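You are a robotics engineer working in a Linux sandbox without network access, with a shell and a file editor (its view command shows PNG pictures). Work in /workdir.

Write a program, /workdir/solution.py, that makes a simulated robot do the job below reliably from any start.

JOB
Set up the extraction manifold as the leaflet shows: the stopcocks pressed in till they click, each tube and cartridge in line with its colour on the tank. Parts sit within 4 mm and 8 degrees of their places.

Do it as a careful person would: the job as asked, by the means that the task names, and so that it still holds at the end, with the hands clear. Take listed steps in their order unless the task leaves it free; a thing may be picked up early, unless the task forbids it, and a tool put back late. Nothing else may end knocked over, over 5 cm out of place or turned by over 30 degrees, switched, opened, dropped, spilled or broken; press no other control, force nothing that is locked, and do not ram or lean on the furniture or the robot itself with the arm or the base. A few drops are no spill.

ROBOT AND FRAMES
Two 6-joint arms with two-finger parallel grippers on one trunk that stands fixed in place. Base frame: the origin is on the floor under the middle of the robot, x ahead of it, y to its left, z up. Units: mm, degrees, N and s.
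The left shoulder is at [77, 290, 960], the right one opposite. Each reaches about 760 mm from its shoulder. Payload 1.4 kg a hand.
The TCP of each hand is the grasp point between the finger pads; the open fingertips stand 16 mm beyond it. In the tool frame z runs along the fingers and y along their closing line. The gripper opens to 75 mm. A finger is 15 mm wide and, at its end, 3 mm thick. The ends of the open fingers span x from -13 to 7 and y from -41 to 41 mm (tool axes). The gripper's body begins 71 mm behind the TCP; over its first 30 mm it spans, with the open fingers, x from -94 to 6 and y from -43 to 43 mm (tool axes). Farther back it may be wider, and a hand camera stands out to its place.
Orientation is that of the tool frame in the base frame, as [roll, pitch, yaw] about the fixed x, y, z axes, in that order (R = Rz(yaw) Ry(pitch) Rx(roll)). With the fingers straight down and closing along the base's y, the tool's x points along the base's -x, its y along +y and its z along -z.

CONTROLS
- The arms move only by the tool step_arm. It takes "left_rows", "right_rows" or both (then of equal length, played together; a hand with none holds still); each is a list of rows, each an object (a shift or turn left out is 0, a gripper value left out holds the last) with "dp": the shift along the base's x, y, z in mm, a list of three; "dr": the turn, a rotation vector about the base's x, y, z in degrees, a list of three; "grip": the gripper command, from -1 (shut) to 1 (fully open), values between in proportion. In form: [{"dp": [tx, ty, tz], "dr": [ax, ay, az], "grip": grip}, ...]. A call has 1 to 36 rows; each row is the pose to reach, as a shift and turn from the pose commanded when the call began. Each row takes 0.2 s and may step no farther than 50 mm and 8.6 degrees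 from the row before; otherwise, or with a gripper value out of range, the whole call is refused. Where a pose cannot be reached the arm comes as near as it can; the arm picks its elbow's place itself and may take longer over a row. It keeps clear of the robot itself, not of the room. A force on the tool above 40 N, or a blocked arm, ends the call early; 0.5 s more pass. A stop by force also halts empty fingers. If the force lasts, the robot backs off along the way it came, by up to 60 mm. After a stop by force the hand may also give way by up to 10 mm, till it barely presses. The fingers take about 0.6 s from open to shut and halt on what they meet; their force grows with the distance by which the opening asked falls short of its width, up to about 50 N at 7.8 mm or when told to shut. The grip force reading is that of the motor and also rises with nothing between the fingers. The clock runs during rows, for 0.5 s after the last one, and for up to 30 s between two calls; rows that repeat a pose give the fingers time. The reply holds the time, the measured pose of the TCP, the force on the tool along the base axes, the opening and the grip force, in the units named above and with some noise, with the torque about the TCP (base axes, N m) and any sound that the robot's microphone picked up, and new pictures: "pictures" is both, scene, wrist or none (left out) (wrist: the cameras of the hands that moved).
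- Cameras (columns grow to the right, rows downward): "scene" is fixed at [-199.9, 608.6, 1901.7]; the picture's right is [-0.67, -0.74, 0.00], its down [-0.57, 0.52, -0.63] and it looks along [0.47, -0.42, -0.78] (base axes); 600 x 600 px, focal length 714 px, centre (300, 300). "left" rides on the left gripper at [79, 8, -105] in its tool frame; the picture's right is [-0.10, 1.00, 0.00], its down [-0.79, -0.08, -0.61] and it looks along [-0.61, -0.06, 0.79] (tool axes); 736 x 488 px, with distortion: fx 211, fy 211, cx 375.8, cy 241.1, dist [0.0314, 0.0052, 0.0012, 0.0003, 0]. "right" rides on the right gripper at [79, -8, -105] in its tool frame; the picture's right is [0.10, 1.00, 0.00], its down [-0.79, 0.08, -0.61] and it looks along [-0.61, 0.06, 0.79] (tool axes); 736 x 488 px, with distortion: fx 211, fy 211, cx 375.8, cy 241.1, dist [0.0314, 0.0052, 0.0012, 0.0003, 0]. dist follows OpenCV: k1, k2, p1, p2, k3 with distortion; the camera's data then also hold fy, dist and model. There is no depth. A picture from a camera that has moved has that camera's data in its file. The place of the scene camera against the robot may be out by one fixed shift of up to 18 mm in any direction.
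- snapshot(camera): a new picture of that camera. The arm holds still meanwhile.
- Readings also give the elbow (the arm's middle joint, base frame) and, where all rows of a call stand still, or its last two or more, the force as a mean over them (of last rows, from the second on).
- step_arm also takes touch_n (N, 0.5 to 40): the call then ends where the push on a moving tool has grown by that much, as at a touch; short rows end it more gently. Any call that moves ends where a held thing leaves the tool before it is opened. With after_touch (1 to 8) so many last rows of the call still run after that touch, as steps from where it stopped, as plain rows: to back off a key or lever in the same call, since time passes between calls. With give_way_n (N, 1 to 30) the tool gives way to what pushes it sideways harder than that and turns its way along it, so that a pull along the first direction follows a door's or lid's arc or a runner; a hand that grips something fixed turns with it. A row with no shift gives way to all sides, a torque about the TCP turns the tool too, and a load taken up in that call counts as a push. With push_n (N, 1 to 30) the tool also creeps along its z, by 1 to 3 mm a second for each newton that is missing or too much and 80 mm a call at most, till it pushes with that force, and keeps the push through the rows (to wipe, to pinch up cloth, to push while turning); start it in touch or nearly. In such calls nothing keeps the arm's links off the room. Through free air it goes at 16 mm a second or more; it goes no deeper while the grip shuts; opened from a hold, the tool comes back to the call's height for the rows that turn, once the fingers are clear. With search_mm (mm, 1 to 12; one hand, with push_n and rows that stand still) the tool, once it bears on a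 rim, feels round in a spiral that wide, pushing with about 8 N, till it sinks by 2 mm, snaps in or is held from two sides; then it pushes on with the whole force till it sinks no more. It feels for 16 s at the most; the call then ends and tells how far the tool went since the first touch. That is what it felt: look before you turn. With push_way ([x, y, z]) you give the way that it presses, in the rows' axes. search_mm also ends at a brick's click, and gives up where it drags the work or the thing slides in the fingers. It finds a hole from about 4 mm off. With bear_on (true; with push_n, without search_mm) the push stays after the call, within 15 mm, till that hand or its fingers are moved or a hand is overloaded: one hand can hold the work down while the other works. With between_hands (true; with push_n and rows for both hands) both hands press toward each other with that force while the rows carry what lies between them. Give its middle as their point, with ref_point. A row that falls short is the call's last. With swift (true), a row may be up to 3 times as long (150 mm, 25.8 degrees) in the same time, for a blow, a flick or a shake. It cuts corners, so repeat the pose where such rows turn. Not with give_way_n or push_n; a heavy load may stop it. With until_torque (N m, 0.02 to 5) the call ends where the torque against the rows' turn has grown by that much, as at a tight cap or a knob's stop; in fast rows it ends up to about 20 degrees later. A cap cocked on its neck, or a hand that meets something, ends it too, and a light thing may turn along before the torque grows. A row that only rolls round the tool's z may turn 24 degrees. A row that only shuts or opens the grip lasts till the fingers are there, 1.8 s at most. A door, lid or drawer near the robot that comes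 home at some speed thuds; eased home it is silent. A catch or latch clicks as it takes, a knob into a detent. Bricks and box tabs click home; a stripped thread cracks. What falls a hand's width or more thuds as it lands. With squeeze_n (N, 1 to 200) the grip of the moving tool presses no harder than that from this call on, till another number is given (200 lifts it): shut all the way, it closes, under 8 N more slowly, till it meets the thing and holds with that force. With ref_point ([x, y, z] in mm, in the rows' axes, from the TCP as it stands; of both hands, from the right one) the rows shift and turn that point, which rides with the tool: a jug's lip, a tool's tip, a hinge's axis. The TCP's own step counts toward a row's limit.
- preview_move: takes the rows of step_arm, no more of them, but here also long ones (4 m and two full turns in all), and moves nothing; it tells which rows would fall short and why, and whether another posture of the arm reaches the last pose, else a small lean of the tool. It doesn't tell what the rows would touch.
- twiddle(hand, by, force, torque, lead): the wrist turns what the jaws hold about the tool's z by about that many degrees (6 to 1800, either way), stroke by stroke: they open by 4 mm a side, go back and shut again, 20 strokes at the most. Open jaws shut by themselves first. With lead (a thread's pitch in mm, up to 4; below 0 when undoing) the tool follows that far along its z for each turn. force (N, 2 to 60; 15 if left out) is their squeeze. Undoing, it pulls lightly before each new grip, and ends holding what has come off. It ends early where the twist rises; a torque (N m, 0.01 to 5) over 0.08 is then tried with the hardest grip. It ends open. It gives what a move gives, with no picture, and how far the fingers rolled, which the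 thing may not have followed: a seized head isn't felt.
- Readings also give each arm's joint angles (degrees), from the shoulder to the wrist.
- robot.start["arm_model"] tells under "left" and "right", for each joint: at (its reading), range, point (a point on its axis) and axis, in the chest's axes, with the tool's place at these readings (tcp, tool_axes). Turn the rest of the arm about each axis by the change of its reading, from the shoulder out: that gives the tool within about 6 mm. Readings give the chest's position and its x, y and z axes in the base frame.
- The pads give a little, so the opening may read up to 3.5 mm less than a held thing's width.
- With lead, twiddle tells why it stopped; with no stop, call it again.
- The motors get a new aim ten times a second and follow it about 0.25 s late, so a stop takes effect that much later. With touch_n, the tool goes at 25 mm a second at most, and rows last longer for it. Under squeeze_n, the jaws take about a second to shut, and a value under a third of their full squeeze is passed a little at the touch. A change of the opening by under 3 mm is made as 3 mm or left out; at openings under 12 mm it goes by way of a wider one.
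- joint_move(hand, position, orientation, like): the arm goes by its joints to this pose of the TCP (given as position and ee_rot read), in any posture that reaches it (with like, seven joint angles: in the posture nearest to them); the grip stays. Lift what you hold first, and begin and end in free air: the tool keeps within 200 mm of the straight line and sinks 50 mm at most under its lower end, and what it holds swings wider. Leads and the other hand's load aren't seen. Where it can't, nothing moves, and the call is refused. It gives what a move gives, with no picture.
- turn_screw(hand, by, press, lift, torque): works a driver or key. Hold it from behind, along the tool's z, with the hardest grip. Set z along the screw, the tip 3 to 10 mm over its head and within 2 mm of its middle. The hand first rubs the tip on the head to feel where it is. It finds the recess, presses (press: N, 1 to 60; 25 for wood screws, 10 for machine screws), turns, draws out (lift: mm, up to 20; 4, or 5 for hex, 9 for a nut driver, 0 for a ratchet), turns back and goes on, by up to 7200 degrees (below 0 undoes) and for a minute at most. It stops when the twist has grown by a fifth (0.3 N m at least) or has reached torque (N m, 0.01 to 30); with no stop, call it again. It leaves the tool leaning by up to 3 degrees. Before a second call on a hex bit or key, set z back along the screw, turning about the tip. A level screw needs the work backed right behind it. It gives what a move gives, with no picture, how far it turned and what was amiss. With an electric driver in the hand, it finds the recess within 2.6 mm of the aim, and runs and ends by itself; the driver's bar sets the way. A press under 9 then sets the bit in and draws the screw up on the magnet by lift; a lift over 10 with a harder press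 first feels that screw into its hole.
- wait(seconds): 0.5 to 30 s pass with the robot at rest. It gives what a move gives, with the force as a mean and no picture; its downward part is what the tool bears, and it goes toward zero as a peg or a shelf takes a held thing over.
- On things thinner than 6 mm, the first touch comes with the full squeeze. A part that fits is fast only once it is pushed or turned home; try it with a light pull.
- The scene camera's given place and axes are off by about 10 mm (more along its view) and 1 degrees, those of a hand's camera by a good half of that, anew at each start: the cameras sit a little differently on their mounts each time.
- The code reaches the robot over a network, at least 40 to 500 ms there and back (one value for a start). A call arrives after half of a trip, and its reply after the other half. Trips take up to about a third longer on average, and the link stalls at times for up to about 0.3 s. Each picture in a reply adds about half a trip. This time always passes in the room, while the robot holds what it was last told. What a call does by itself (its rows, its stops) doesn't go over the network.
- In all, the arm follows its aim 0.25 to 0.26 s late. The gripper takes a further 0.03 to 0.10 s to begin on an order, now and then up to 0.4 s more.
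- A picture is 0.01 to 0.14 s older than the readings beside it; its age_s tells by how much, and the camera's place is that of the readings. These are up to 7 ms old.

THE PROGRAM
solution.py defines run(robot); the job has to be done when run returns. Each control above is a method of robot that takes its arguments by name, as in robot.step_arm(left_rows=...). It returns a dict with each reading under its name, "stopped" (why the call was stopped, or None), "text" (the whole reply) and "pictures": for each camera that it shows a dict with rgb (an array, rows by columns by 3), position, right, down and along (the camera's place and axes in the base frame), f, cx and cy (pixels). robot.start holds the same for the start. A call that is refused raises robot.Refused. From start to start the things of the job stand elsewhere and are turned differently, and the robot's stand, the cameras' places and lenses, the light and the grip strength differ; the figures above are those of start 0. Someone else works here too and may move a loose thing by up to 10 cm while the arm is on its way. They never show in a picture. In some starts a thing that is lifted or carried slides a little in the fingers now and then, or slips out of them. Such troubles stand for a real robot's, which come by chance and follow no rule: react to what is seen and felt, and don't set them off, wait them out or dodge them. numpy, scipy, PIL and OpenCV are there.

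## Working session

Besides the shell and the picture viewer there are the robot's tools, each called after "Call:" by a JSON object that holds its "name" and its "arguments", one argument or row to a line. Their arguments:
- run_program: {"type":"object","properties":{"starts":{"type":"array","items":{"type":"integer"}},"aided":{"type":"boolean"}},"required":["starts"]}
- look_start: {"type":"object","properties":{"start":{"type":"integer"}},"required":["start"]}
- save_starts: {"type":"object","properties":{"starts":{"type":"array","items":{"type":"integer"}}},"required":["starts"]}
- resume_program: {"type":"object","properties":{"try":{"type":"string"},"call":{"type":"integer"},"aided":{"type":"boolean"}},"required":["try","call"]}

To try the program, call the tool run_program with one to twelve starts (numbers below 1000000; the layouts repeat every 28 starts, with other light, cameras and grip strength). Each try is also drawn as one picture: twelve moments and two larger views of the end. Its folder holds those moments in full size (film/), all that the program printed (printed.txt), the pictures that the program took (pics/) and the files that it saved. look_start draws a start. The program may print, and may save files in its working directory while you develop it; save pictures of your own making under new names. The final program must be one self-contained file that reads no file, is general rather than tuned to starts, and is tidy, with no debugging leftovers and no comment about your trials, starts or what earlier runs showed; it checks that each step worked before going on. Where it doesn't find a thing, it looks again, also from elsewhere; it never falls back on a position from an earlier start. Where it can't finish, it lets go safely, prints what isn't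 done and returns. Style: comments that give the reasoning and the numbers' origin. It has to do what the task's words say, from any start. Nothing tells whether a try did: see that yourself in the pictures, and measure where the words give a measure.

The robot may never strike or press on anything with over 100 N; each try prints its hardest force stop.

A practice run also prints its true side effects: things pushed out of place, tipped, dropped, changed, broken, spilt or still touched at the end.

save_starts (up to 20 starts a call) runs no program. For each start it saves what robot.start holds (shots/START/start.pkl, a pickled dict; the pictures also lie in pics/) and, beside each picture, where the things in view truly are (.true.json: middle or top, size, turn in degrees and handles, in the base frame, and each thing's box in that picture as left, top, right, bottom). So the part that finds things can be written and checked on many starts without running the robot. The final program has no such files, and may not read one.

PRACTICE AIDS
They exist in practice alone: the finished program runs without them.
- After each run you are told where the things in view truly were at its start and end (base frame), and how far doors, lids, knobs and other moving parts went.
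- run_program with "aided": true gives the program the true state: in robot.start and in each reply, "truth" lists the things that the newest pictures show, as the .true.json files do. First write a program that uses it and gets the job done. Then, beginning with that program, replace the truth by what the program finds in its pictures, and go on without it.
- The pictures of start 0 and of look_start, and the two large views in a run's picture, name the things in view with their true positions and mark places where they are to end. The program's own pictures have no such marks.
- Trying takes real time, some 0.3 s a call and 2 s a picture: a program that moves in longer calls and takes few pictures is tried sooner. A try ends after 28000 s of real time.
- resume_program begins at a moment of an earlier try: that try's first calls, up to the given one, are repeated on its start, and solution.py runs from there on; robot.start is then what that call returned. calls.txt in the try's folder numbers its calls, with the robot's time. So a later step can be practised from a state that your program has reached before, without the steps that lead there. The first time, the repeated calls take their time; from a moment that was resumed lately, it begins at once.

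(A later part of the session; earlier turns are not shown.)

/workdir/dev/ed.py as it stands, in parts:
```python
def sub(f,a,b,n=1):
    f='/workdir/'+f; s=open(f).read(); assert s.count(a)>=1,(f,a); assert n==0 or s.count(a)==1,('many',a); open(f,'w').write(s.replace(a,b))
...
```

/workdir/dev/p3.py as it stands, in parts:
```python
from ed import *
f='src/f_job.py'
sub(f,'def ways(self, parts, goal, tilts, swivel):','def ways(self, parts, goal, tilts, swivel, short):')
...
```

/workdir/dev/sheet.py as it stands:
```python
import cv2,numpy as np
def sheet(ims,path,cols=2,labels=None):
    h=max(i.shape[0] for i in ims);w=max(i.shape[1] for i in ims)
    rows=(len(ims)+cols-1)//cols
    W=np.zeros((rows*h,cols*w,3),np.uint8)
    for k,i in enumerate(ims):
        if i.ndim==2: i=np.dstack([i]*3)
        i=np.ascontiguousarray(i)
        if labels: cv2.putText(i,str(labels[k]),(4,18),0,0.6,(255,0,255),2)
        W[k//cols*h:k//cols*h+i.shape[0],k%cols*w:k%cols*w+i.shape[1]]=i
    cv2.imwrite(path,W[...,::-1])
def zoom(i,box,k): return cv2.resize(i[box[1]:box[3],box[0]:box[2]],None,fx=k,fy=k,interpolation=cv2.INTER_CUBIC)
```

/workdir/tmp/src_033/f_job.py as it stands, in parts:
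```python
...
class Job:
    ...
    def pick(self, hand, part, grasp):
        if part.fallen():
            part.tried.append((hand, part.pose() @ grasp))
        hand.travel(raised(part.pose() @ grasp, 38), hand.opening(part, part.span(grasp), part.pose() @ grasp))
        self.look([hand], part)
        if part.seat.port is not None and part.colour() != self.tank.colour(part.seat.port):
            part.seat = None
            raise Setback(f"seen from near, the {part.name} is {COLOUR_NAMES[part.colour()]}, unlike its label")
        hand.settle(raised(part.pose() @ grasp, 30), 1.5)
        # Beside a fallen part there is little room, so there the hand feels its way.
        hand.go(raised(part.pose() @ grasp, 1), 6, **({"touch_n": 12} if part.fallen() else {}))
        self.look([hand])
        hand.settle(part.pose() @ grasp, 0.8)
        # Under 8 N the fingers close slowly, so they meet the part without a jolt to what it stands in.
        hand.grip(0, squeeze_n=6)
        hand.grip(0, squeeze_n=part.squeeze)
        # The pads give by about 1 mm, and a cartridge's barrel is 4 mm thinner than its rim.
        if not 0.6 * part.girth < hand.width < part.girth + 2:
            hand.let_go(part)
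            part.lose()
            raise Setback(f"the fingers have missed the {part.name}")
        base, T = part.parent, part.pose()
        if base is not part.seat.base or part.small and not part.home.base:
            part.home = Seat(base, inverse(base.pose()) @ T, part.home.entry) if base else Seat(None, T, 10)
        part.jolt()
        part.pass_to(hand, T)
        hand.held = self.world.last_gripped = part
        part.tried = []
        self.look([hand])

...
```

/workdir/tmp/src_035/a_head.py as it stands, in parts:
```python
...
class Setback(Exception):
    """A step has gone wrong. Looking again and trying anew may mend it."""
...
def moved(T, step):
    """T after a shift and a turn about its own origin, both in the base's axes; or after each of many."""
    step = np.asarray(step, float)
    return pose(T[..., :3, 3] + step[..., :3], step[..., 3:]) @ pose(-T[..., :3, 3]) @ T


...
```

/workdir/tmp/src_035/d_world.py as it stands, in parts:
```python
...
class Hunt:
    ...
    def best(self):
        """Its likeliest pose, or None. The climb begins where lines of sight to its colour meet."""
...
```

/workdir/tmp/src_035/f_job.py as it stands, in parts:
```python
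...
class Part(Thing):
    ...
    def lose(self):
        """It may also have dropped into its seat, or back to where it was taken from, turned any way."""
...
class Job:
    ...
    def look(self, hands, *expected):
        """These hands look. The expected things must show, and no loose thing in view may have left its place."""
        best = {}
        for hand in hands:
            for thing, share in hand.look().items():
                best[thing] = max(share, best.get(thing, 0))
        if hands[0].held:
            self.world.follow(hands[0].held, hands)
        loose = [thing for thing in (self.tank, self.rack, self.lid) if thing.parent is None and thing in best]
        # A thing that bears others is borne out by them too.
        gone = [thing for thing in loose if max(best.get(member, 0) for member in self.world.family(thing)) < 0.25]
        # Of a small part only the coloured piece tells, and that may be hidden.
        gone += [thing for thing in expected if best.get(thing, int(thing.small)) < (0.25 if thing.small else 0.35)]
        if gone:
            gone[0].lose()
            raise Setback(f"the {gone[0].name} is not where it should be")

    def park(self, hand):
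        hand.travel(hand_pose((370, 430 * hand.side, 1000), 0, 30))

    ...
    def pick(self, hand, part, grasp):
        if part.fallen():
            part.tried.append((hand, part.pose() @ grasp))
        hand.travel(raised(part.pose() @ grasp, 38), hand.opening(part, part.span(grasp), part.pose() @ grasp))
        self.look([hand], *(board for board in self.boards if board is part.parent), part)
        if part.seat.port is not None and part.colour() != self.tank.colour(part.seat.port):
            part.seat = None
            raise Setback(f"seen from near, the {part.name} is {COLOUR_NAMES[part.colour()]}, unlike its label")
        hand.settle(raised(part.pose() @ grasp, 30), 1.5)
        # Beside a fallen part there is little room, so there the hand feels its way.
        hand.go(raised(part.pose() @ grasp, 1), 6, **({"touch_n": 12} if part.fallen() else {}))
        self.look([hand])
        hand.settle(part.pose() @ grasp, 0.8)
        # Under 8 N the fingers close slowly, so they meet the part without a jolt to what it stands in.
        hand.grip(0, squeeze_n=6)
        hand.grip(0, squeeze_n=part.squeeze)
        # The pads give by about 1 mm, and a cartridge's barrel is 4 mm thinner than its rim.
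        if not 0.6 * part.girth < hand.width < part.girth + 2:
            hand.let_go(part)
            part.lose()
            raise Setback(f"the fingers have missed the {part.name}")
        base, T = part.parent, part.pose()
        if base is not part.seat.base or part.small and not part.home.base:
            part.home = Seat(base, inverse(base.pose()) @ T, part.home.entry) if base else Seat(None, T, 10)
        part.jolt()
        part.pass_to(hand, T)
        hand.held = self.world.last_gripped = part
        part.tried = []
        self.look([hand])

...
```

View /workdir/tmp/s1.png

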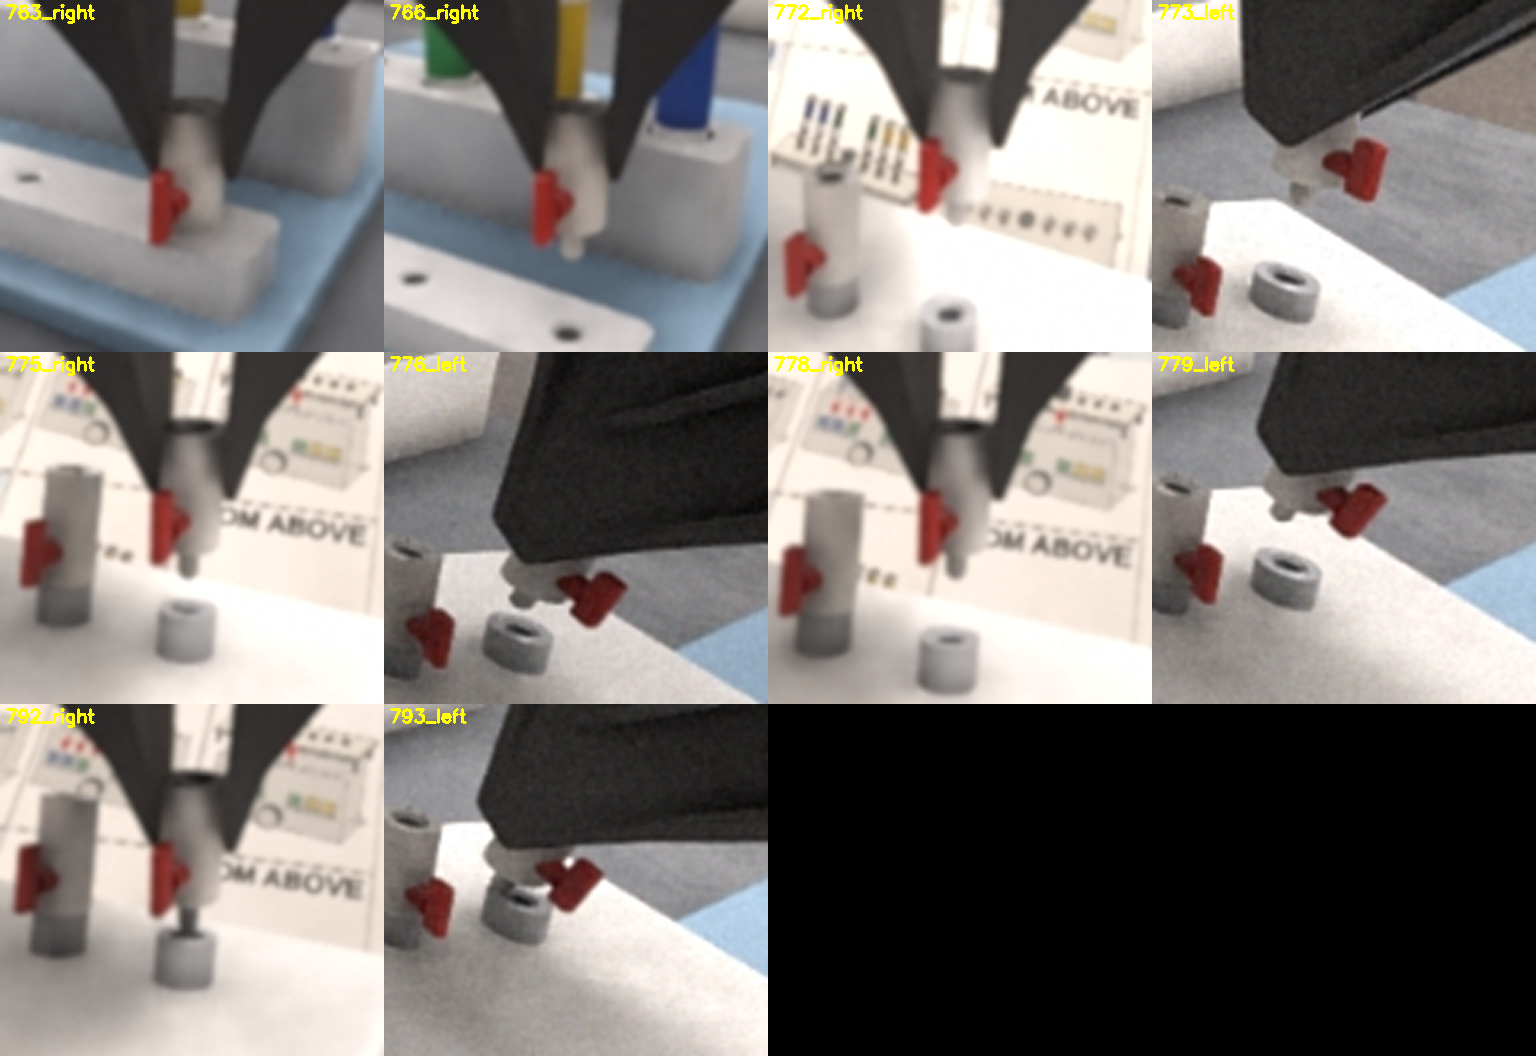

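View /workdir/tmp/s0.png

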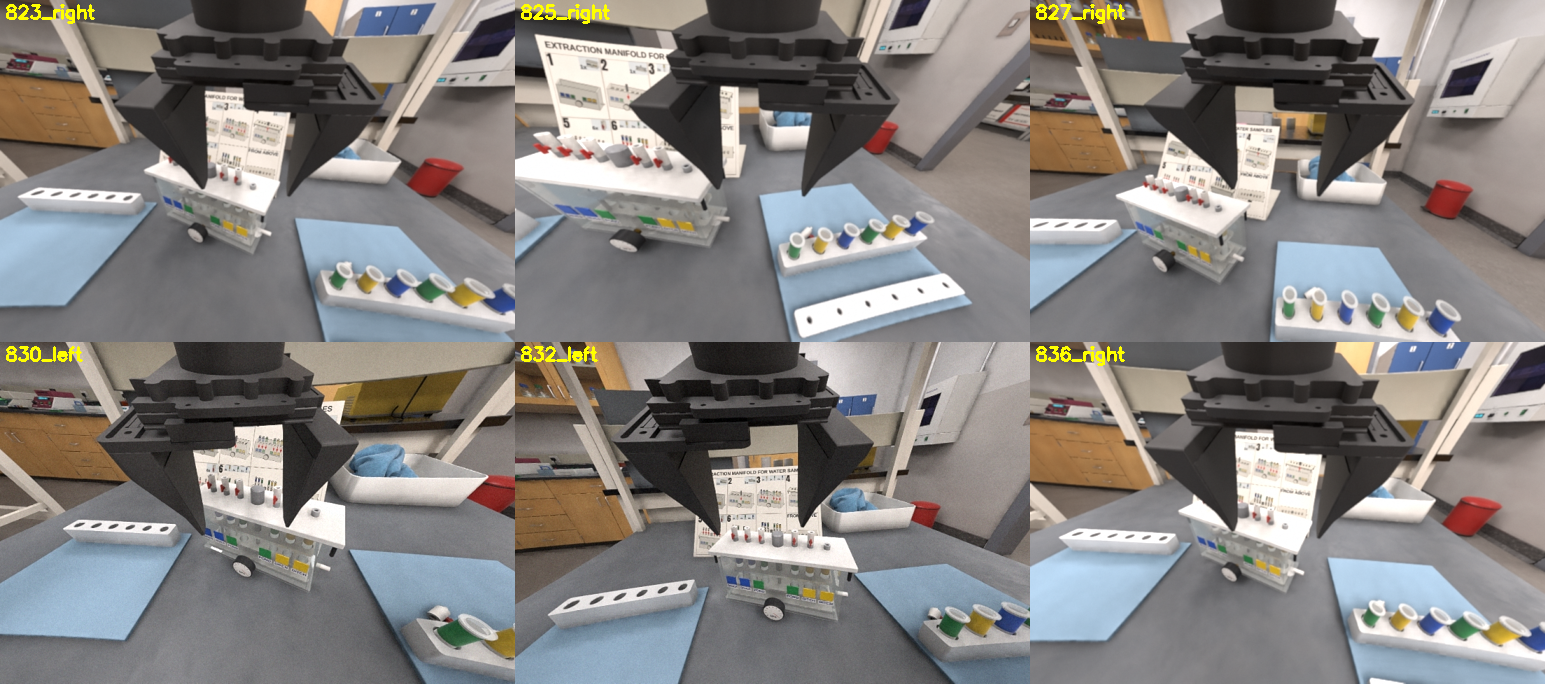

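```bash
cd /workdir; ./mk.sh debug; cat dev/offl.py; cat dev/resume.py | head -60; cat src/c_things.py | sed -n 1,157p
```

```text
1988 solution.py
"""Offline helpers: from offl import *"""
import sys, os, glob, json, pickle, time
_src = "".join(open(f).read() for f in sorted(glob.glob('/workdir/src/*.py'))) + open('/workdir/dev/resume.py').read()
exec(compile(_src, 'all', 'exec'))
np.set_printoptions(precision=2, suppress=True, linewidth=200)
class _Fake:
    def __init__(s, start): s.start = start
def load(run, n, first=None):
    start = pickle.load(open('/workdir/runs/%s/calls.pkl' % (first or run), 'rb'))[0]
    job = Job(_Fake(start)); st = pickle.load(open('/workdir/runs/%s/s%04d.pkl' % (run, n), 'rb')); _restore(job, st)
    return job, {h.name: h for h in job.hands}[st['arm']]
def ht(T): return int(round(heading_of(T[:3, 2]))), int(round(np.degrees(np.arccos(-T[2, 2]))))
from PIL import Image
import functools
@functools.lru_cache(None)
def _files(run):
    f=[f for f in glob.glob('/workdir/runs/%s/pics/*.png'%run) if not os.path.basename(f).startswith('000_')]
    f.sort(key=lambda f:int(os.path.basename(f).split('_')[0])); return f
@functools.lru_cache(None)
def shots(run): return sorted(int(os.path.basename(f)[1:5]) for f in glob.glob('/workdir/runs/%s/s[0-9]*.pkl'%run))
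def picdata(run,n):
    if not _files(run):
        arm=pickle.load(open('/workdir/runs/%s/s%04d.pkl'%(run,n),'rb'))['arm']; d=dict(calls(run)[0]['pictures'][arm])
        d['rgb']=cv2.resize(cv2.imread('/workdir/runs/%s/v%04d.jpg'%(run,n))[::-1,::-1,::-1],None,fx=.5,fy=.5,interpolation=cv2.INTER_AREA)/.9; return d
    f=_files(run)[shots(run).index(n)]; d=json.load(open(f[:-4]+'.json')); d['rgb']=np.array(Image.open(f).convert('RGB')); return d
_calls={}
def calls(run):
    if run not in _calls: _calls[run]=pickle.load(open('/workdir/runs/%s/calls.pkl'%run,'rb'))
    return _calls[run]
def feed(job,run,n):
    """sets both hands' readings from call n (1-based) of the run, without fading twice"""
    rep=calls(run)[1][n-1][2]
    for h in job.hands: h.read(rep); h.fingers.shape=finger_shape(h.width)
def overlay(job,arm,pic,k=2):
    W=job.world; im=cv2.resize((pic.rgb * 0.9).clip(0, 255).astype(np.uint8),None,fx=k,fy=k,interpolation=cv2.INTER_CUBIC)
    for p in W.outlines(arm.camera()[0],pic,[t for t in W.things if t.known()])[2]:
        cv2.circle(im,tuple(int(round(a)) for a in (p+.5)*k-.5),1,(255,0,255),-1)
    return im[::-1,::-1].copy()
def names(sh): 
    by={}
    for t,v in sh.items(): by.setdefault(t.name[:5]+('B' if 'board' in t.name else ''),[]).append(v)
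    return ' '.join('%s %.2f'%(n,np.median(v)) for n,v in by.items())


def _restore(job, st):
    W = job.world; n = len(st["mean"]); C = np.zeros((n, n)); C[np.triu_indices(n)] = st["cov"]
    W.belief.mean, W.belief.cov = st["mean"].copy(), C + C.T - np.diag(np.diag(C))
    hands = {h.name: h for h in job.hands}
    for t, row in zip(W.things, st["things"]):
        p, d = row if len(row) == 2 else (row[0], dict(local=row[1], found=row[2], votes=row[3]))
        t.parent = None if p is None else hands[p] if isinstance(p, str) else W.things[p]
        vars(t).update(d)
        if isinstance(t, Part) and isinstance(p, str): hands[p].held = t
    th = lambda i: None if i is None else W.things[i]
    for t, seats, where in zip(W.things, st.get("seats", []), st.get("where", [])):
        t.whereabouts = [(th(p), l, s) for p, l, s in where]
        if "home" in seats: t.home = Seat(th(seats["home"][0]), *seats["home"][1:])
        if "seat" in seats: t.seat = t.goal = Seat(th(seats["seat"][0]), *seats["seat"][1:])
    for name, d in st["arms"].items():
        hands[name].calibrated = True
        for k, v in d.items():
            if v is not None: setattr(hands[name], k, v)
        hands[name].fingers.shape = finger_shape(hands[name].width)
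def _resumed(robot, tries):
    """tries: list of (first folder, state file); picks the one whose reading fits."""
    best = None
    for first, state in tries:
        st = pickle.load(open("/workdir/runs/" + state, "rb"))
        if "left_position" not in robot.start: best = (0, first, st); break
        d = sum(norm(st["arms"][h]["reading"][:3, 3] - robot.start[h + "_position"]) for h in ("left", "right"))
        if best is None or d < best[0]: best = (d, first, st)
    _p("resumed", best[:2])
    robot.start = pickle.load(open("/workdir/runs/" + best[1] + "/calls.pkl", "rb"))[0]
    job = Job(robot); _restore(job, best[2]); return job
# ---------------------------------------------------------------- the things of the job
# All sizes were measured on the parts. Each thing's origin is under its middle; as the robot sees it, its x points
# to the right and its y away. Only the make of the things is known here; where they are is found in the pictures.

TABLE = 740.0                               # the bench's nominal height; the arms' bases are measured against it
PORTS = np.array([-94, -64, -34, 34, 64, 94.0])   # labels, rack holes and lid ports, along x
SLOTS = np.arange(-100, 101, 40.0)          # the places on the two boards
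MAT = 8.0                                   # a board's thickness
LABEL_Y, LABEL_Z = -42.5, 62.7
TANK_FLOOR, TANK_RIM = 8.0, 125.0
RACK_FLOOR, RACK_TOP = 6.2, 62.0
LID_SEAT, LID_UNDERSIDE, PORT_TOP = 97.0, 29.5, 46.6
COCK_ROW, COCK_FOOT, COCK_TIP, COCK_TOP = -65.0, 4.0, 8.0, 32.0
CARTRIDGE_TIP = 8.0


def tank_shape():
    """Glass gives no sure edges, so the tank is measured by its six labels and its gauge."""
    shape = Shape()
    label = np.array([(-1, 0, -1), (1, 0, -1), (1, 0, 1), (-1, 0, 1)]) * (11.4, 0, 10.45)
    for x in PORTS:
        corners = label + (x, LABEL_Y, LABEL_Z)
        for k, outward in enumerate((-Z, X, Z, -X)):
            shape.line(corners[k], corners[(k + 1) % 4], outward, -Y, Y, VIVID, 3)
        shape.box((x - 11.4, x + 11.4), (LABEL_Y, -41.5), (40, 73.1))
    shape.disc((0, -67.9, 27), 18.3, LIGHT, (X, Z))
    shape.solid([(0, y, 27) + 20 * spoke for spoke in shape.spokes(0, (X, Z)) for y in (-67.9, -42)])
    shape.box((118, 141), (-6, 6), (46, 58))
    for side in (-1, 1):
        shape.box((-118, 118), sorted((36 * side, 42 * side)), (0, TANK_RIM), opaque=False)
        shape.box(sorted((112 * side, 118 * side)), (-42, 42), (0, TANK_RIM), opaque=False)
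    shape.mark(PORTS, [LABEL_Y], LABEL_Z, COLOURED)
    shape.mark([-124, 0, 124], [LABEL_Y], LABEL_Z, COLOURED, -1)
    shape.mark([-64, 64], [LABEL_Y], LABEL_Z + 24, COLOURED, -1)
    shape.mark([0], [-55], 47, BLACK)
    return shape


def rack_shape():
    shape = Shape()
    shape.box((-107.9, 107.9), (-21, 21), (RACK_TOP - 3, RACK_TOP), LIGHT, 7)
    shape.box((-107.9, 107.9), (-21, 21), (22, 26))
    shape.box((-108.1, 108.1), (-30.1, 30.1), (1.4, 6.4), LIGHT, 7)
    shape.cylinder((RACK_TOP, 108.5), 6.9, ANY, "tb")
    for x in PORTS:
        shape.disc((x, 0, RACK_TOP), 8.65, DARK)
    shape.mark([-100, -79, -49, -20, 20, 49, 79, 100], [-15, 15], RACK_TOP, WHITE)
    shape.mark([-100, -60, -20, 20, 60, 100], [31], RACK_TOP, WHITE, -1)
    shape.mark([-122, 122], [0, 15], RACK_TOP, WHITE, -1)
    shape.mark([0], [0], 85, WHITE, -1)
    return shape


def lid_shape():
    shape = Shape()
    shape.box((-133.3, 133.3), (-45.4, 45.4), (LID_UNDERSIDE, 38), LIGHT, 4)
    shape.cylinder((38, 63.5), 11.9, DARK, "tb")
    for x in PORTS:
        shape.cylinder((38, PORT_TOP), 6, DARK, "tb", x)
        shape.disc((x, 0, PORT_TOP), 2.6, DARK)
    for x, y in grid((-126, 126), (-30, 30)):
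        shape.cylinder((0, LID_UNDERSIDE), 3, x=x, y=y)
    shape.mark([-124, -62, 0, 62, 124], [-37, 37], 38, WHITE)
    shape.mark([-124, -62, 0, 62, 124], [-60, 54], 38, WHITE, -1)
    shape.mark([-146, 146], [-30, 30], 38, WHITE, -1)
    shape.mark([-6, 0, 6], [0], 55, WHITE, -1)
    return shape


def tube_board_shape():
    shape = Shape(6.1)
    shape.box((-138.9, 138.9), (-179.3, 28.8), (0, MAT), VIVID, foot=False)
    shape.box((-120.3, 120.3), (-17.3, 17.3), (MAT, MAT + 39.9), LIGHT, foot=False)
    shape.mark([-114, -40, 40, 114], [-11], MAT + 40, WHITE)
    shape.mark([-120, -80, -40, 0, 40, 80, 120], [0], MAT + 80, COLOURED, -1)
    return shape


def cartridge_board_shape():
    shape = Shape(6.1)
    shape.box((-123.9, 123.9), (-84.7, 153.3), (0, MAT), VIVID, foot=False)
    shape.box((-118.2, 118.2), (-16, 16), (MAT, MAT + 36.1), LIGHT, foot=False)
    shape.box((-116, 116), (COCK_ROW - 11, COCK_ROW + 11), (MAT, MAT + 12.6), LIGHT, foot=False)
    shape.mark([-112, -40, 40, 112], [-10], MAT + 36, WHITE)
    shape.mark([-112, -40, 40, 112], [COCK_ROW], MAT + 12.6, WHITE)
    shape.mark([-120, -80, -40, 0, 40, 80, 120], [0], MAT + 55, COLOURED, -1)
    return shape


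def tube_shape():
    shape = Shape()
    shape.cylinder((64.3, 96.5), 8.1, VIVID, "nb")
    shape.cylinder((0, 100), 8)
    shape.mark([0], [0], 76, COLOURED)
    return shape


def stopcock_shape():
    shape = Shape(3.1)
    shape.box((-1.4, 1.4), (-13.8, -8.1), (9.9, 22.9), VIVID, 1)
    shape.cylinder((COCK_TIP, COCK_TOP), 6.2, LIGHT, "t")
    shape.cylinder((0, COCK_TIP), 2.1, ANY)
    shape.disc((0, 0, COCK_TOP), 2.45, DARK)
    shape.mark([0], [-11], 17, RED)
    return shape


def cartridge_shape():
    shape = Shape()
    shape.cylinder((39.2, 69.5), 7.9, VIVID, "nb")
    shape.cylinder((73, 75), 9.8)
    shape.disc((0, 0, 75), 9.8, LIGHT)
    shape.cylinder((CARTRIDGE_TIP, 24), 7.7, ANY)
    shape.cylinder((24, 39.2), 7.7)
    shape.cylinder((0, CARTRIDGE_TIP), 2.1, ANY)
    shape.mark([0], [0], 49, COLOURED)
    return shape


# The outline of a finger as its own camera sees it, from the outer side round the tip to the pad's far edge,
# in tool axes with y counted outward from the pad.
FINGER_OUTLINE = np.array([(7, 19.6, -45.1), (6.9, 13.4, -30.1), (6.3, 6.75, -12.5), (6.45, 3.5, 5.1),
                           (5.85, 2.05, 15.4), (4.6, -0.1, 15.5), (-5.3, -0.75, 13.4), (-27.1, 0, -11.4),
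                           (-49.15, 1.5, -36.8)])
# Points round the edge of a pad's last 11 mm.
PAD_CORNERS = [(6.5, 0, 5), (6.5, 0, 16), (-8, 0, 16), (-14, 0, 5)]
FINGERTIP = np.linspace(PAD_CORNERS[:-1], PAD_CORNERS[1:], 25).reshape(-1, 3)
OPEN = 75.0


def finger_shape(width):
    shape = Shape()
    sections = [[(x, y, z) for x in (6.5, far) for y in (0, thickness)]
                for z, far, thickness in ((16, -8, 3), (5, -14, 3.6), (-12, -28, 6.8), (-62, -75, 26))]
    for side in (1, -1):
        for upper, lower in zip(sections, sections[1:]):
            shape.solid((np.array(upper + lower) + width / 2 * Y) * (1, side, 1))
        outline = (FINGER_OUTLINE + width / 2 * Y) * (1, side, 1)
        # The outline was measured on the open hand and holds for that alone.
        for a, b, outward in zip(outline, outline[1:], [Y] * 4 + [Z, Z - 2 * Y, -Y, -Y] if width > OPEN - 1 else []):
            shape.line(a, b, outward * (1, side, 1), X, -X, DARK, 1)
    return shape


def gripper_shape():
    """The gripper behind its fingers: the body, the wrist, and the camera on its stick."""
    shape = Shape()
    shape.box((-94, 10), (-50, 50), (-90, -60))
    shape.cylinder((-210, -90), 32, x=-44)
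    # The robot keeps its own parts apart as if they were stouter; and far from the TCP, a degree's error is 2 mm.
    shape.box((-99, -60), (-54, 54), (-100, -56), opaque=False)
    shape.cylinder((-260, -110), 46, x=-44, opaque=False)
    shape.box((66, 102), (-24, 24), (-140, -103), opaque=False)
    shape.box((-15, 66), (-12, 12), (-160, -122), opaque=False)
    return shape
```

Call:
{"name": "run_program", "arguments": {
  "starts": [233,224],
  "aided": true
}}

```text
start 233: the program ran to its end; ended at 2187 s after 1198 calls; force stops 0; side effects: none; picture: runs/036_start233/film.png
truly, at the start (base frame, mm): manifold tank middle [535.0, 48.0, 802.0], turned -109.0 degrees; manifold rack middle [539.0, -271.0, 803.0], turned -88.0 degrees; manifold lid middle [425.0, 361.0, 780.0], turned -88.0 degrees; collection tube middle [553.0, 306.0, 798.0], turned -88.0 degrees; collection tube middle [548.0, 426.0, 798.0], turned -88.0 degrees; collection tube middle [547.0, 466.0, 798.0], turned -88.0 degrees; collection tube middle [551.0, 346.0, 798.0], turned -88.0 degrees; collection tube middle [554.0, 266.0, 798.0], turned -88.0 degrees; collection tube middle [550.0, 386.0, 798.0], turned -88.0 degrees; extraction cartridge middle [429.0, -255.0, 785.0], turned -88.0 degrees; extraction cartridge middle [433.0, -375.0, 785.0], turned -88.0 degrees; extraction cartridge middle [430.0, -295.0, 785.0], turned -88.0 degrees; extraction cartridge middle [426.0, -175.0, 785.0], turned -88.0 degrees; extraction cartridge middle [427.0, -215.0, 785.0], turned -88.0 degrees; extraction cartridge middle [432.0, -335.0, 785.0], turned -88.0 degrees; stopcock middle [357.0, -178.0, 768.0], turned -88.0 degrees
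truly, at the end (base frame, mm): manifold tank middle [535.0, 47.0, 802.0], turned -109.0 degrees; manifold rack middle [550.0, 52.0, 803.0], turned -108.0 degrees; manifold lid middle [550.0, 52.0, 869.0], turned -109.0 degrees; collection tube middle [570.0, 113.0, 804.0], turned -109.0 degrees; collection tube middle [580.0, 141.0, 804.0], turned -109.0 degrees; collection tube middle [561.0, 84.0, 804.0], turned -128.0 degrees; collection tube middle [539.0, 20.0, 804.0], turned -119.0 degrees; collection tube middle [521.0, -36.0, 804.0], turned -109.0 degrees; collection tube middle [530.0, -9.0, 804.0], turned -130.0 degrees; extraction cartridge middle [571.0, 113.0, 937.0], turned -46.0 degrees; extraction cartridge middle [581.0, 142.0, 937.0], turned -24.0 degrees; extraction cartridge middle [561.0, 84.0, 937.0], turned -37.0 degrees; extraction cartridge middle [539.0, 20.0, 937.0], turned -78.0 degrees; extraction cartridge middle [520.0, -37.0, 937.0], turned -51.0 degrees; extraction cartridge middle [530.0, -8.0, 937.0], turned -16.0 degrees; stopcock middle [577.0, 143.0, 892.0], turned -109.0 degrees
507 Setback: the stopcock has not clicked
660 Setback: the stopcock has not clicked
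816 Setback: the cartridge board is not where it should be
823 Setback: the cartridge board is not where it should be
real 3365

start 224: the program ran to its end; ended at 1928 s after 1131 calls; force stops 0; side effects: none; picture: runs/036_start224/film.png
truly, at the start (base frame, mm): manifold tank middle [533.0, 38.0, 802.0], turned -81.0 degrees; manifold rack middle [570.0, -256.0, 803.0], turned -84.0 degrees; manifold lid middle [428.0, 374.0, 780.0], turned -95.0 degrees; collection tube middle [548.0, 304.0, 798.0], turned -95.0 degrees; collection tube middle [557.0, 424.0, 798.0], turned -95.0 degrees; collection tube middle [560.0, 464.0, 798.0], turned -95.0 degrees; collection tube middle [551.0, 344.0, 798.0], turned -95.0 degrees; collection tube middle [544.0, 264.0, 798.0], turned -95.0 degrees; collection tube middle [554.0, 384.0, 798.0], turned -95.0 degrees; extraction cartridge middle [459.0, -247.0, 785.0], turned -84.0 degrees; extraction cartridge middle [471.0, -367.0, 785.0], turned -84.0 degrees; extraction cartridge middle [463.0, -287.0, 785.0], turned -84.0 degrees; extraction cartridge middle [450.0, -168.0, 785.0], turned -84.0 degrees; extraction cartridge middle [454.0, -208.0, 785.0], turned -84.0 degrees; extraction cartridge middle [467.0, -327.0, 785.0], turned -84.0 degrees; stopcock middle [382.0, -175.0, 768.0], turned -84.0 degrees
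truly, at the end (base frame, mm): manifold tank middle [532.0, 38.0, 802.0], turned -81.0 degrees; manifold rack middle [544.0, 51.0, 803.0], turned -81.0 degrees; manifold lid middle [544.0, 50.0, 869.0], turned -80.0 degrees; collection tube middle [534.0, 113.0, 804.0], turned -101.0 degrees; collection tube middle [530.0, 144.0, 804.0], turned -91.0 degrees; collection tube middle [539.0, 84.0, 804.0], turned -131.0 degrees; collection tube middle [549.0, 17.0, 804.0], turned -122.0 degrees; collection tube middle [558.0, -41.0, 804.0], turned -172.0 degrees; collection tube middle [554.0, -13.0, 804.0], turned -138.0 degrees; extraction cartridge middle [528.0, 142.0, 937.0], turned -51.0 degrees; extraction cartridge middle [533.0, 113.0, 937.0], turned 0.0 degrees; extraction cartridge middle [538.0, 83.0, 937.0], turned -20.0 degrees; extraction cartridge middle [549.0, 16.0, 937.0], turned -65.0 degrees; extraction cartridge middle [555.0, -14.0, 937.0], turned -21.0 degrees; extraction cartridge middle [559.0, -43.0, 937.0], turned -60.0 degrees; stopcock middle [524.0, 142.0, 892.0], turned -82.0 degrees
479 Setback: the stopcock has not clicked
638 Setback: the stopcock sits 1.0 mm and 11.5 degrees off
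real 3001
```

```bash
cd /workdir/runs; awk '$1>=810 && $1<=835' 036_start233/log.txt | cut -c1-190; grep -n 'JUMP' 036_start*/log.txt | cut -c1-200
```

```text
810     step r 2 [0. 0. 0.] [0. 0. 0.]  -> [521.3, -37.1, 908.5] F [-2.9, -1.3, -0.4] w 25.3 0.1 
811     step r 7 [-23.   -1.1  32.5] [ 0. -0.  0.]  -> [499.7, -35.4, 941.3] F [3.2, 1.8, 0.5] w 25.3 0.1 
811 * release lid [-0.  -0.8 -1.  -0.4 -0.8  0. ] rack [ 0.1 -1.7 -0.5 -0.1 -0.9  0.4] real 2395 cpu 245
812   look r jump [-0.1 -0.2 -0.5] tank 0.87 tube B 1.00 cartrB 1.00 rack 0.32 lid 0.92 stopc 0.68
813   look l jump [-0.1 -0.   0. ] tank 0.99 rack 0.06 lid 0.94 stopc 0.82
813 * plan cartridge 26 right (150, 70) seat fall 0 room [8. 8.] slack [366.5  43.4]
814     step r 15 [ -69.5 -337.1  -65.9] [ -2.6 -32.7  -8.5]  -> [428.7, -373.6, 877.1] F [0.3, 0.7, 0.6] w 35.4 0.1 
815     step r 2 [  1.    1.  -26.3] [-0.4 -0.4  0.4]  -> [429.6, -373.0, 850.7] F [0.2, -0.5, 2.3] w 35.4 0.0 
816   look r jump [ 0.6  0.1 -0.5] cartrB 0.32 lid 0.11 cartr 1.00
816 !! Setback: the cartridge board is not where it should be
817     step l 15 [-188.8  302.9   30.4] [ 0.1  5.  15.2]  -> [363.7, 428.6, 995.0] F [0.4, -1.1, -1.0] w 25.2 0.1 
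818     step r 9 [-112.9   96.4  118.7] [ 3.1 50.4  7.6]  -> [315.8, -276.4, 967.9] F [-0.9, -0.8, 0.2] w 75.0 0.0 
819 * search r cartridge board True [ 440.2 -276.7  739.1] -88.0
819   look r jump [-0.2  0.   0.4] finge 0.99 tank 0.85 rack 0.28 lid 0.98 tube 0.93 stopc 0.77
820     step r 5 [ 25.6 -88.2 -39.6] [  0.2   5.6 -15.8]  -> [338.5, -363.5, 929.6] F [-2.5, 0.3, 0.2] w 75.0 0.0 
821 * search r cartridge board True [ 440.1 -276.7  739.3] -88.0
821   look r jump [-0.2  0.7  0.1] finge 0.73 tank 0.91 rack 0.38 lid 0.92 tube 0.69
821 * plan cartridge 26 right (150, 70) seat fall 0 room [8. 8.] slack [366.8  43.4]
822     step r 10 [ 90.6 -10.  -79.4] [-10.4 -55.    7.2]  -> [433.6, -374.2, 849.5] F [-1.1, 0.1, 2.0] w 36.0 0.1 
823   look r jump [ 0.1  0.2 -1. ] cartrB 0.24 lid 0.29 cartr 1.00
823 !! Setback: the cartridge board is not where it should be
824     step r 9 [-117.1   96.5  121.3] [ 2.9 50.   7.7]  -> [316.6, -277.2, 970.8] F [-2.0, -0.4, -1.9] w 75.0 0.0 
825 * search r cartridge board True [ 440.3 -276.7  739. ] -88.0
825   look r jump [-0.2 -0.1  0.6] finge 0.99 tank 0.82 rack 0.40 lid 0.96 tube 0.86 stopc 0.77
826     step r 5 [ 24.2 -87.9 -42.7] [  0.3   5.9 -16. ]  -> [339.5, -366.0, 929.3] F [-3.1, 0.2, -0.3] w 75.0 0.0 
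827 * search r cartridge board True [ 440.3 -276.6  739.4] -88.0
827   look r jump [-0.   0.3  0. ] finge 0.97 tank 0.91 rack 0.38 lid 0.92 tube 0.75
827 * plan cartridge 26 right (150, 70) seat fall 0 room [8. 8.] slack [366.6  43.5]
828     step r 9 [ 89.4  -7.3 -78.9] [-10.5 -54.6   7.1]  -> [429.0, -373.5, 849.0] F [-0.2, -0.1, 2.8] w 36.0 0.1 
829   look r jump [ 0.3  0.7 -1. ] cartrB 0.51 lid 0.14 cartr 1.00
830     step r 3 [-0.1 -0.5 -3.8] [-0.2 -0.1  0.1]  -> [428.4, -373.4, 845.0] F [0.3, -0.5, 1.6] w 36.0 0.0 
831     step r 6 [  0.2  -0.2 -30.8] [-0.  -0.3 -0. ]  -> [428.9, -373.9, 814.1] F [0.5, 0.8, 2.1] w 36.0 0.1 
832   look r jump [-0.1  0.1  0.2] cartrB 0.64 lid 0.52 cartr 1.00
833     step r 2 [0. 0. 0.] [0. 0. 0.] {'squeeze_n': 6} -> [429.4, -374.3, 815.0] F [1.0, -0.2, 0.5] w 18.8 10.6 
834     step r 2 [0. 0. 0.] [0. 0. 0.] {'squeeze_n': 20} -> [429.4, -374.2, 814.9] F [0.8, -0.4, 0.2] w 18.6 17.1 
835   look r jump [-0.1 -0.  -0.2] cartrB 0.63 lid 0.52 cartr 0.99
835   follow cartridge [(34, 27)] [-0.5  0.4  0.6  0.   0.7 -0. ]
835 * pick cartridge 18.6 [ 0.1  0.4 -1.9  0.1  1.  -0.2]
036_start224/log.txt:827:648   JUMP held stopcock [(19, 15)] [-1.  -0.1 -1.1 -5.3  0.2 -7.5]
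036_start233/log.txt:519:401   JUMP held stopcock [(22, 19)] [-0.7 -0.  -0.5  2.8  0.1  3.5]
036_start233/log.txt:664:517   JUMP held stopcock [(22, 20)] [-0.6  0.  -0.  -4.7 -0.1 -8.3]
036_start233/log.txt:721:561   JUMP held stopcock [(22, 16)] [ 0.1  0.4 -0.7 -2.4  0.1 -1.8]
036_start233/log.txt:994:782   JUMP held stopcock [(22, 14), (22, 5)] [ 0.2 -0.6 -0.2 -0.7  2.4 -1.1]
036_start233/log.txt:1096:859   JUMP held cartridge [(32, 32), (24, 15)] [ 0.4 -0.1  0.4 -0.1  5.8  0.4]
036_start233/log.txt:1129:885   JUMP held cartridge [(32, 32), (24, 17)] [ 0.1  0.3  0.  -0.   3.2  0. ]
036_start233/log.txt:1148:900   JUMP held cartridge [(31, 31), (25, 6)] [-0.3 -0.3 -1.2 -0.1 -3.5  0.5]
```

```bash
cd /workdir/runs; grep -h 'JUMP held' 026_start*/log.txt 028_start*/log.txt 030_start*/log.txt | wc -l; grep 'JUMP held' 030_start*/log.txt | cut -c1-170 | head -70; cat ../dev/vv.py
```

```text
108
030_start212/log.txt:358   JUMP held tube [(23, 9)] [ 0.2 -1.1 -1.7 -0.  -0.9  0.5]
030_start212/log.txt:724   JUMP held stopcock [(19, 14)] [-1.6  0.  -1.7 -1.3 -0.2 -3.5]
030_start212/log.txt:815   JUMP held stopcock [(22, 6)] [-1.9 -0.3 -3.2 -0.8  1.5 -0.4]
030_start212/log.txt:820   JUMP held stopcock [(19, 8), (17, 14)] [ 0.2  0.7 -0.9  2.  -6.1  1.9]
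030_start213/log.txt:465   JUMP held stopcock [(22, 18)] [ 0.3  0.3  0.  -2.1 -0.  -1.5]
030_start213/log.txt:521   JUMP held stopcock [(22, 12)] [-2.4 -0.  -1.6  1.   0.3  2.2]
030_start213/log.txt:616   JUMP held stopcock [(22, 17)] [-0.2 -0.2  0.1 -1.3 -0.2 -2.6]
030_start213/log.txt:707   JUMP held stopcock [(22, 12)] [-2.1  0.3  0.6  1.1 15.1  1.8]
030_start214/log.txt:399   JUMP held stopcock [(22, 17)] [-0.5 -0.1 -0.4 -1.7  0.4 -2.4]
030_start214/log.txt:550   JUMP held stopcock [(22, 19), (20, 12)] [-0.2 -0.1 -0.6  0.6 -2.7  0.5]
030_start215/log.txt:43   JUMP held rack [(283, 101), (243, 166)] [-0.  -0.2 -0.3 -2.3  0.  -2. ]
030_start215/log.txt:191   JUMP held tube [(21, 21)] [-1.9 -0.5 -0.9 -0.2  0.3  0.1]
030_start215/log.txt:428   JUMP held stopcock [(22, 16)] [-0.1  0.7 -0.3 -2.7  0.1 -2.8]
030_start215/log.txt:543   JUMP held stopcock [(22, 18)] [ 0.1  0.2 -0.1  1.6 -0.3  2.2]
030_start216/log.txt:528   JUMP held stopcock [(22, 19)] [ 0.  -0.3 -0.5 -2.4  0.2 -1.8]
030_start217/log.txt:451   JUMP held stopcock [(22, 17)] [-0.1 -0.  -0.9 -2.7 -0.9 -3.3]
030_start217/log.txt:790   JUMP held cartridge [(33, 24), (26, 25)] [-0.3  0.1  0.2  0.  -5.  -0. ]
030_start218/log.txt:469   JUMP held stopcock [(22, 17), (17, 7)] [-0.6 -0.2  1.   2.1  1.8  1.8]
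030_start218/log.txt:671   JUMP held stopcock [(22, 18)] [-0.2 -0.1  0.1 -1.6  0.  -2.3]
030_start218/log.txt:674   JUMP held stopcock [(22, 14)] [-1.2 -0.  -0.1  1.5 -5.5  1.4]
030_start218/log.txt:682   JUMP held stopcock [(22, 18), (19, 1)] [ 1.4  0.3 -2.3 -0.8 -3.  -1.5]
030_start219/log.txt:460   JUMP held stopcock [(22, 17)] [-0.1 -0.  -0.6 -2.4  0.2 -2.3]
030_start220/log.txt:455   JUMP held stopcock [(22, 15), (18, 11)] [-0.5  0.  -0.4 -0.2 -3.  -0.1]
030_start221/log.txt:394   JUMP held stopcock [(21, 17)] [-1.1 -0.1 -0.7  3.6 -0.8  5.2]
030_start221/log.txt:499   JUMP held stopcock [(22, 16)] [-0.8 -0.  -0.6  2.3 -0.3  6.1]
030_start221/log.txt:644   JUMP held stopcock [(22, 19)] [-0.9 -0.2 -0.7  1.4 -0.2  4.1]
030_start221/log.txt:717   JUMP held stopcock [(22, 19), (18, 2)] [ 0.8  0.4 -0.7 -1.1  0.7 -2.2]
030_start221/log.txt:776   JUMP held stopcock [(22, 17), (19, 2)] [ 0.5 -0.4  0.1 -0.3  3.   0.5]
030_start222/log.txt:432   JUMP held stopcock [(21, 17)] [-0.4 -0.1 -0.6  5.4  0.1  6.5]
030_start222/log.txt:706   JUMP held stopcock [(22, 19)] [-0.2  0.3  0.3  1.8 -0.1  2.4]
030_start223/log.txt:490   JUMP held stopcock [(21, 15)] [ 0.1  0.   0.3 -4.5 -0.1 -3.2]
030_start223/log.txt:493   JUMP held stopcock [(21, 14)] [ 0.3  1.  -1.9 -4.6 -1.3 -4.2]
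030_start223/log.txt:501   JUMP held stopcock [(22, 18), (18, 12)] [-0.3 -0.3 -0.5 -0.1 -3.6  0.6]
"""vv.py box scale run:n ... overlays from several runs"""
import sys,cv2,numpy as np
from sheet import sheet
b=[int(x) for x in sys.argv[1].split(',')];k=float(sys.argv[2]);ns=sys.argv[3:]
ims=[cv2.resize(cv2.imread('/workdir/runs/%s/v%04d.jpg'%(a.split(':')[0],int(a.split(':')[1])))[2*b[1]:2*b[3],2*b[0]:2*b[2],::-1],None,fx=k/2,fy=k/2,interpolation=cv2.INTER_AREA if k<2 else cv2.INTER_CUBIC) for a in ns]
sheet(ims,'/workdir/tmp/s0.png',max(1,min(len(ims),int(1500//ims[0].shape[1]))),labels=[a[4:] for a in ns])
```

```bash
cd /workdir; PYTHONPATH=dev python - <<'EOF'
from ed import *
sub('src/f_job.py','''        self.look([hand], *(board for board in self.boards if board is part.parent), part)
''','''        self.look([hand], part)
''')
sub('src/f_job.py','''        if gone:
            gone[0].lose()
            raise Setback(f"the {gone[0].name} is not where it should be")
''','''        if gone:
            # Where a part's board does not show either, it is the board that has been moved.
            thing = gone[0].parent if gone[0].parent in self.boards and best.get(gone[0].parent, 0) < 0.35 else gone[0]
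            thing.lose()
            raise Setback(f"the {thing.name} is not where it should be")
''')
EOF
awk 'length>120{print FILENAME": "FNR}' src/*.py; awk '$1>=745 && $1<=800' runs/036_start233/log.txt | grep -v ' step ' | cut -c1-190
```

```text
758 * press True 26.0 [2.1 1.7 2.6]
760 * release lid [-0.6 -1.1 -0.9 -0.3 -0.6 -0.2] rack [ 0.1 -1.6 -0.5 -0.1 -0.9  0.4] real 2227 cpu 231
761   look r jump [ 0.1 -0.3 -0.6] tank 0.92 tube B 1.00 cartrB 1.00 rack 0.25 lid 0.96 stopc 0.73
762   look l jump [-0.2 -0.1  0.2] tank 0.98 rack 0.04 lid 0.93 stopc 0.77
762 * plan stopcock 20 right (110, 35) seat fall 0 room [6.4 6.9] slack [291.   50.1]
765   look r jump [0.3 0.6 0.3] cartrB 0.91 rack 0.15 tube 0.58 stopc 0.73 cartr 0.94
768   look r jump [ 0.2 -0.4 -0.1] cartrB 0.95 tube 0.27 stopc 0.73 cartr 0.96
771   look r jump [-0.1  0.2 -0.1] cartrB 0.95 tube 0.20 cartr 0.96
771   follow stopcock [(22, 19)] [-0.2  0.3  0.3  0.3 -0.2  0.4]
771 * pick stopcock 11.4 [-0.6  0.1 -0.2  0.  -0.2 -0.7]
772 * watch left [559.2 118.5 970.7] (-15, 35)
774   look r jump [ 0.2 -0.6 -0.4] cartrB 0.94 tube 0.58 cartr 0.93
774   follow stopcock [(22, 17)] [ 0.1  0.5  0.6 -0.6 -0.  -0.9]
781   look r jump [-0.2  0.4  0.3] tank 0.81 tube B 1.00 cartrB 1.00 rack 0.20 lid 0.94 stopc 0.64
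782   look l jump [-0.3  0.  -0. ] tank 0.99 rack 0.06 lid 0.91 stopc 0.82
782   JUMP held stopcock [(22, 14), (22, 5)] [ 0.2 -0.6 -0.2 -0.7  2.4 -1.1]
784   look r jump [ 0.2 -0.8 -0.9] tank 0.87 tube B 1.00 cartrB 1.00 rack 0.10 lid 0.94 stopc 0.64
785   look l jump [-0.1 -0.1  0.1] tank 0.99 rack 0.02 lid 0.93 stopc 0.82
785   follow stopcock [(22, 16), (22, 16)] [-0.   0.3 -0.4  0.2 -0.8 -0.2]
787   look r jump [0.  0.3 0.5] tank 0.76 tube B 1.00 cartrB 1.00 rack 0.12 lid 0.93 stopc 0.68
788   look l jump [-0.  -0.1 -0. ] tank 0.99 rack 0.04 lid 0.93 stopc 0.82
788   follow stopcock [(22, 19), (22, 15)] [ 0.  -0.2 -0.3  0.  -0.2  0.3]
790   look r jump [ 0.1 -0.   0.2] tank 0.83 tube B 1.00 cartrB 1.00 rack 0.12 lid 0.92 stopc 0.64
791   look l jump [-0.  -0.1  0. ] tank 1.00 rack 0.04 lid 0.93 stopc 0.82
791   follow stopcock [(22, 17), (22, 14)] [ 0.  -0.1  0.2  0.1  0.   0. ]
796 * lower stopcock 3.0 [ 0.1 -0.1  1.2 -0.2  0.1  0.1] [0.6 0.2 0.3]
797   look r jump [-0.   0.1 -0.2] tank 0.84 tube B 1.00 cartrB 1.00 rack 0.14 lid 0.93 stopc 0.64
798   look l jump [ 0.  -0.1 -0. ] tank 0.99 rack 0.06 lid 0.92 stopc 0.82
798   follow stopcock [(22, 16), (22, 18)] [ 0.   0.  -0.   0.  -0.  -0.1]
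798 * lower stopcock 0.8 [-0.2  0.3  1.4 -0.3  0.1  0.2] [-1.  -0.5 -0.3]
```

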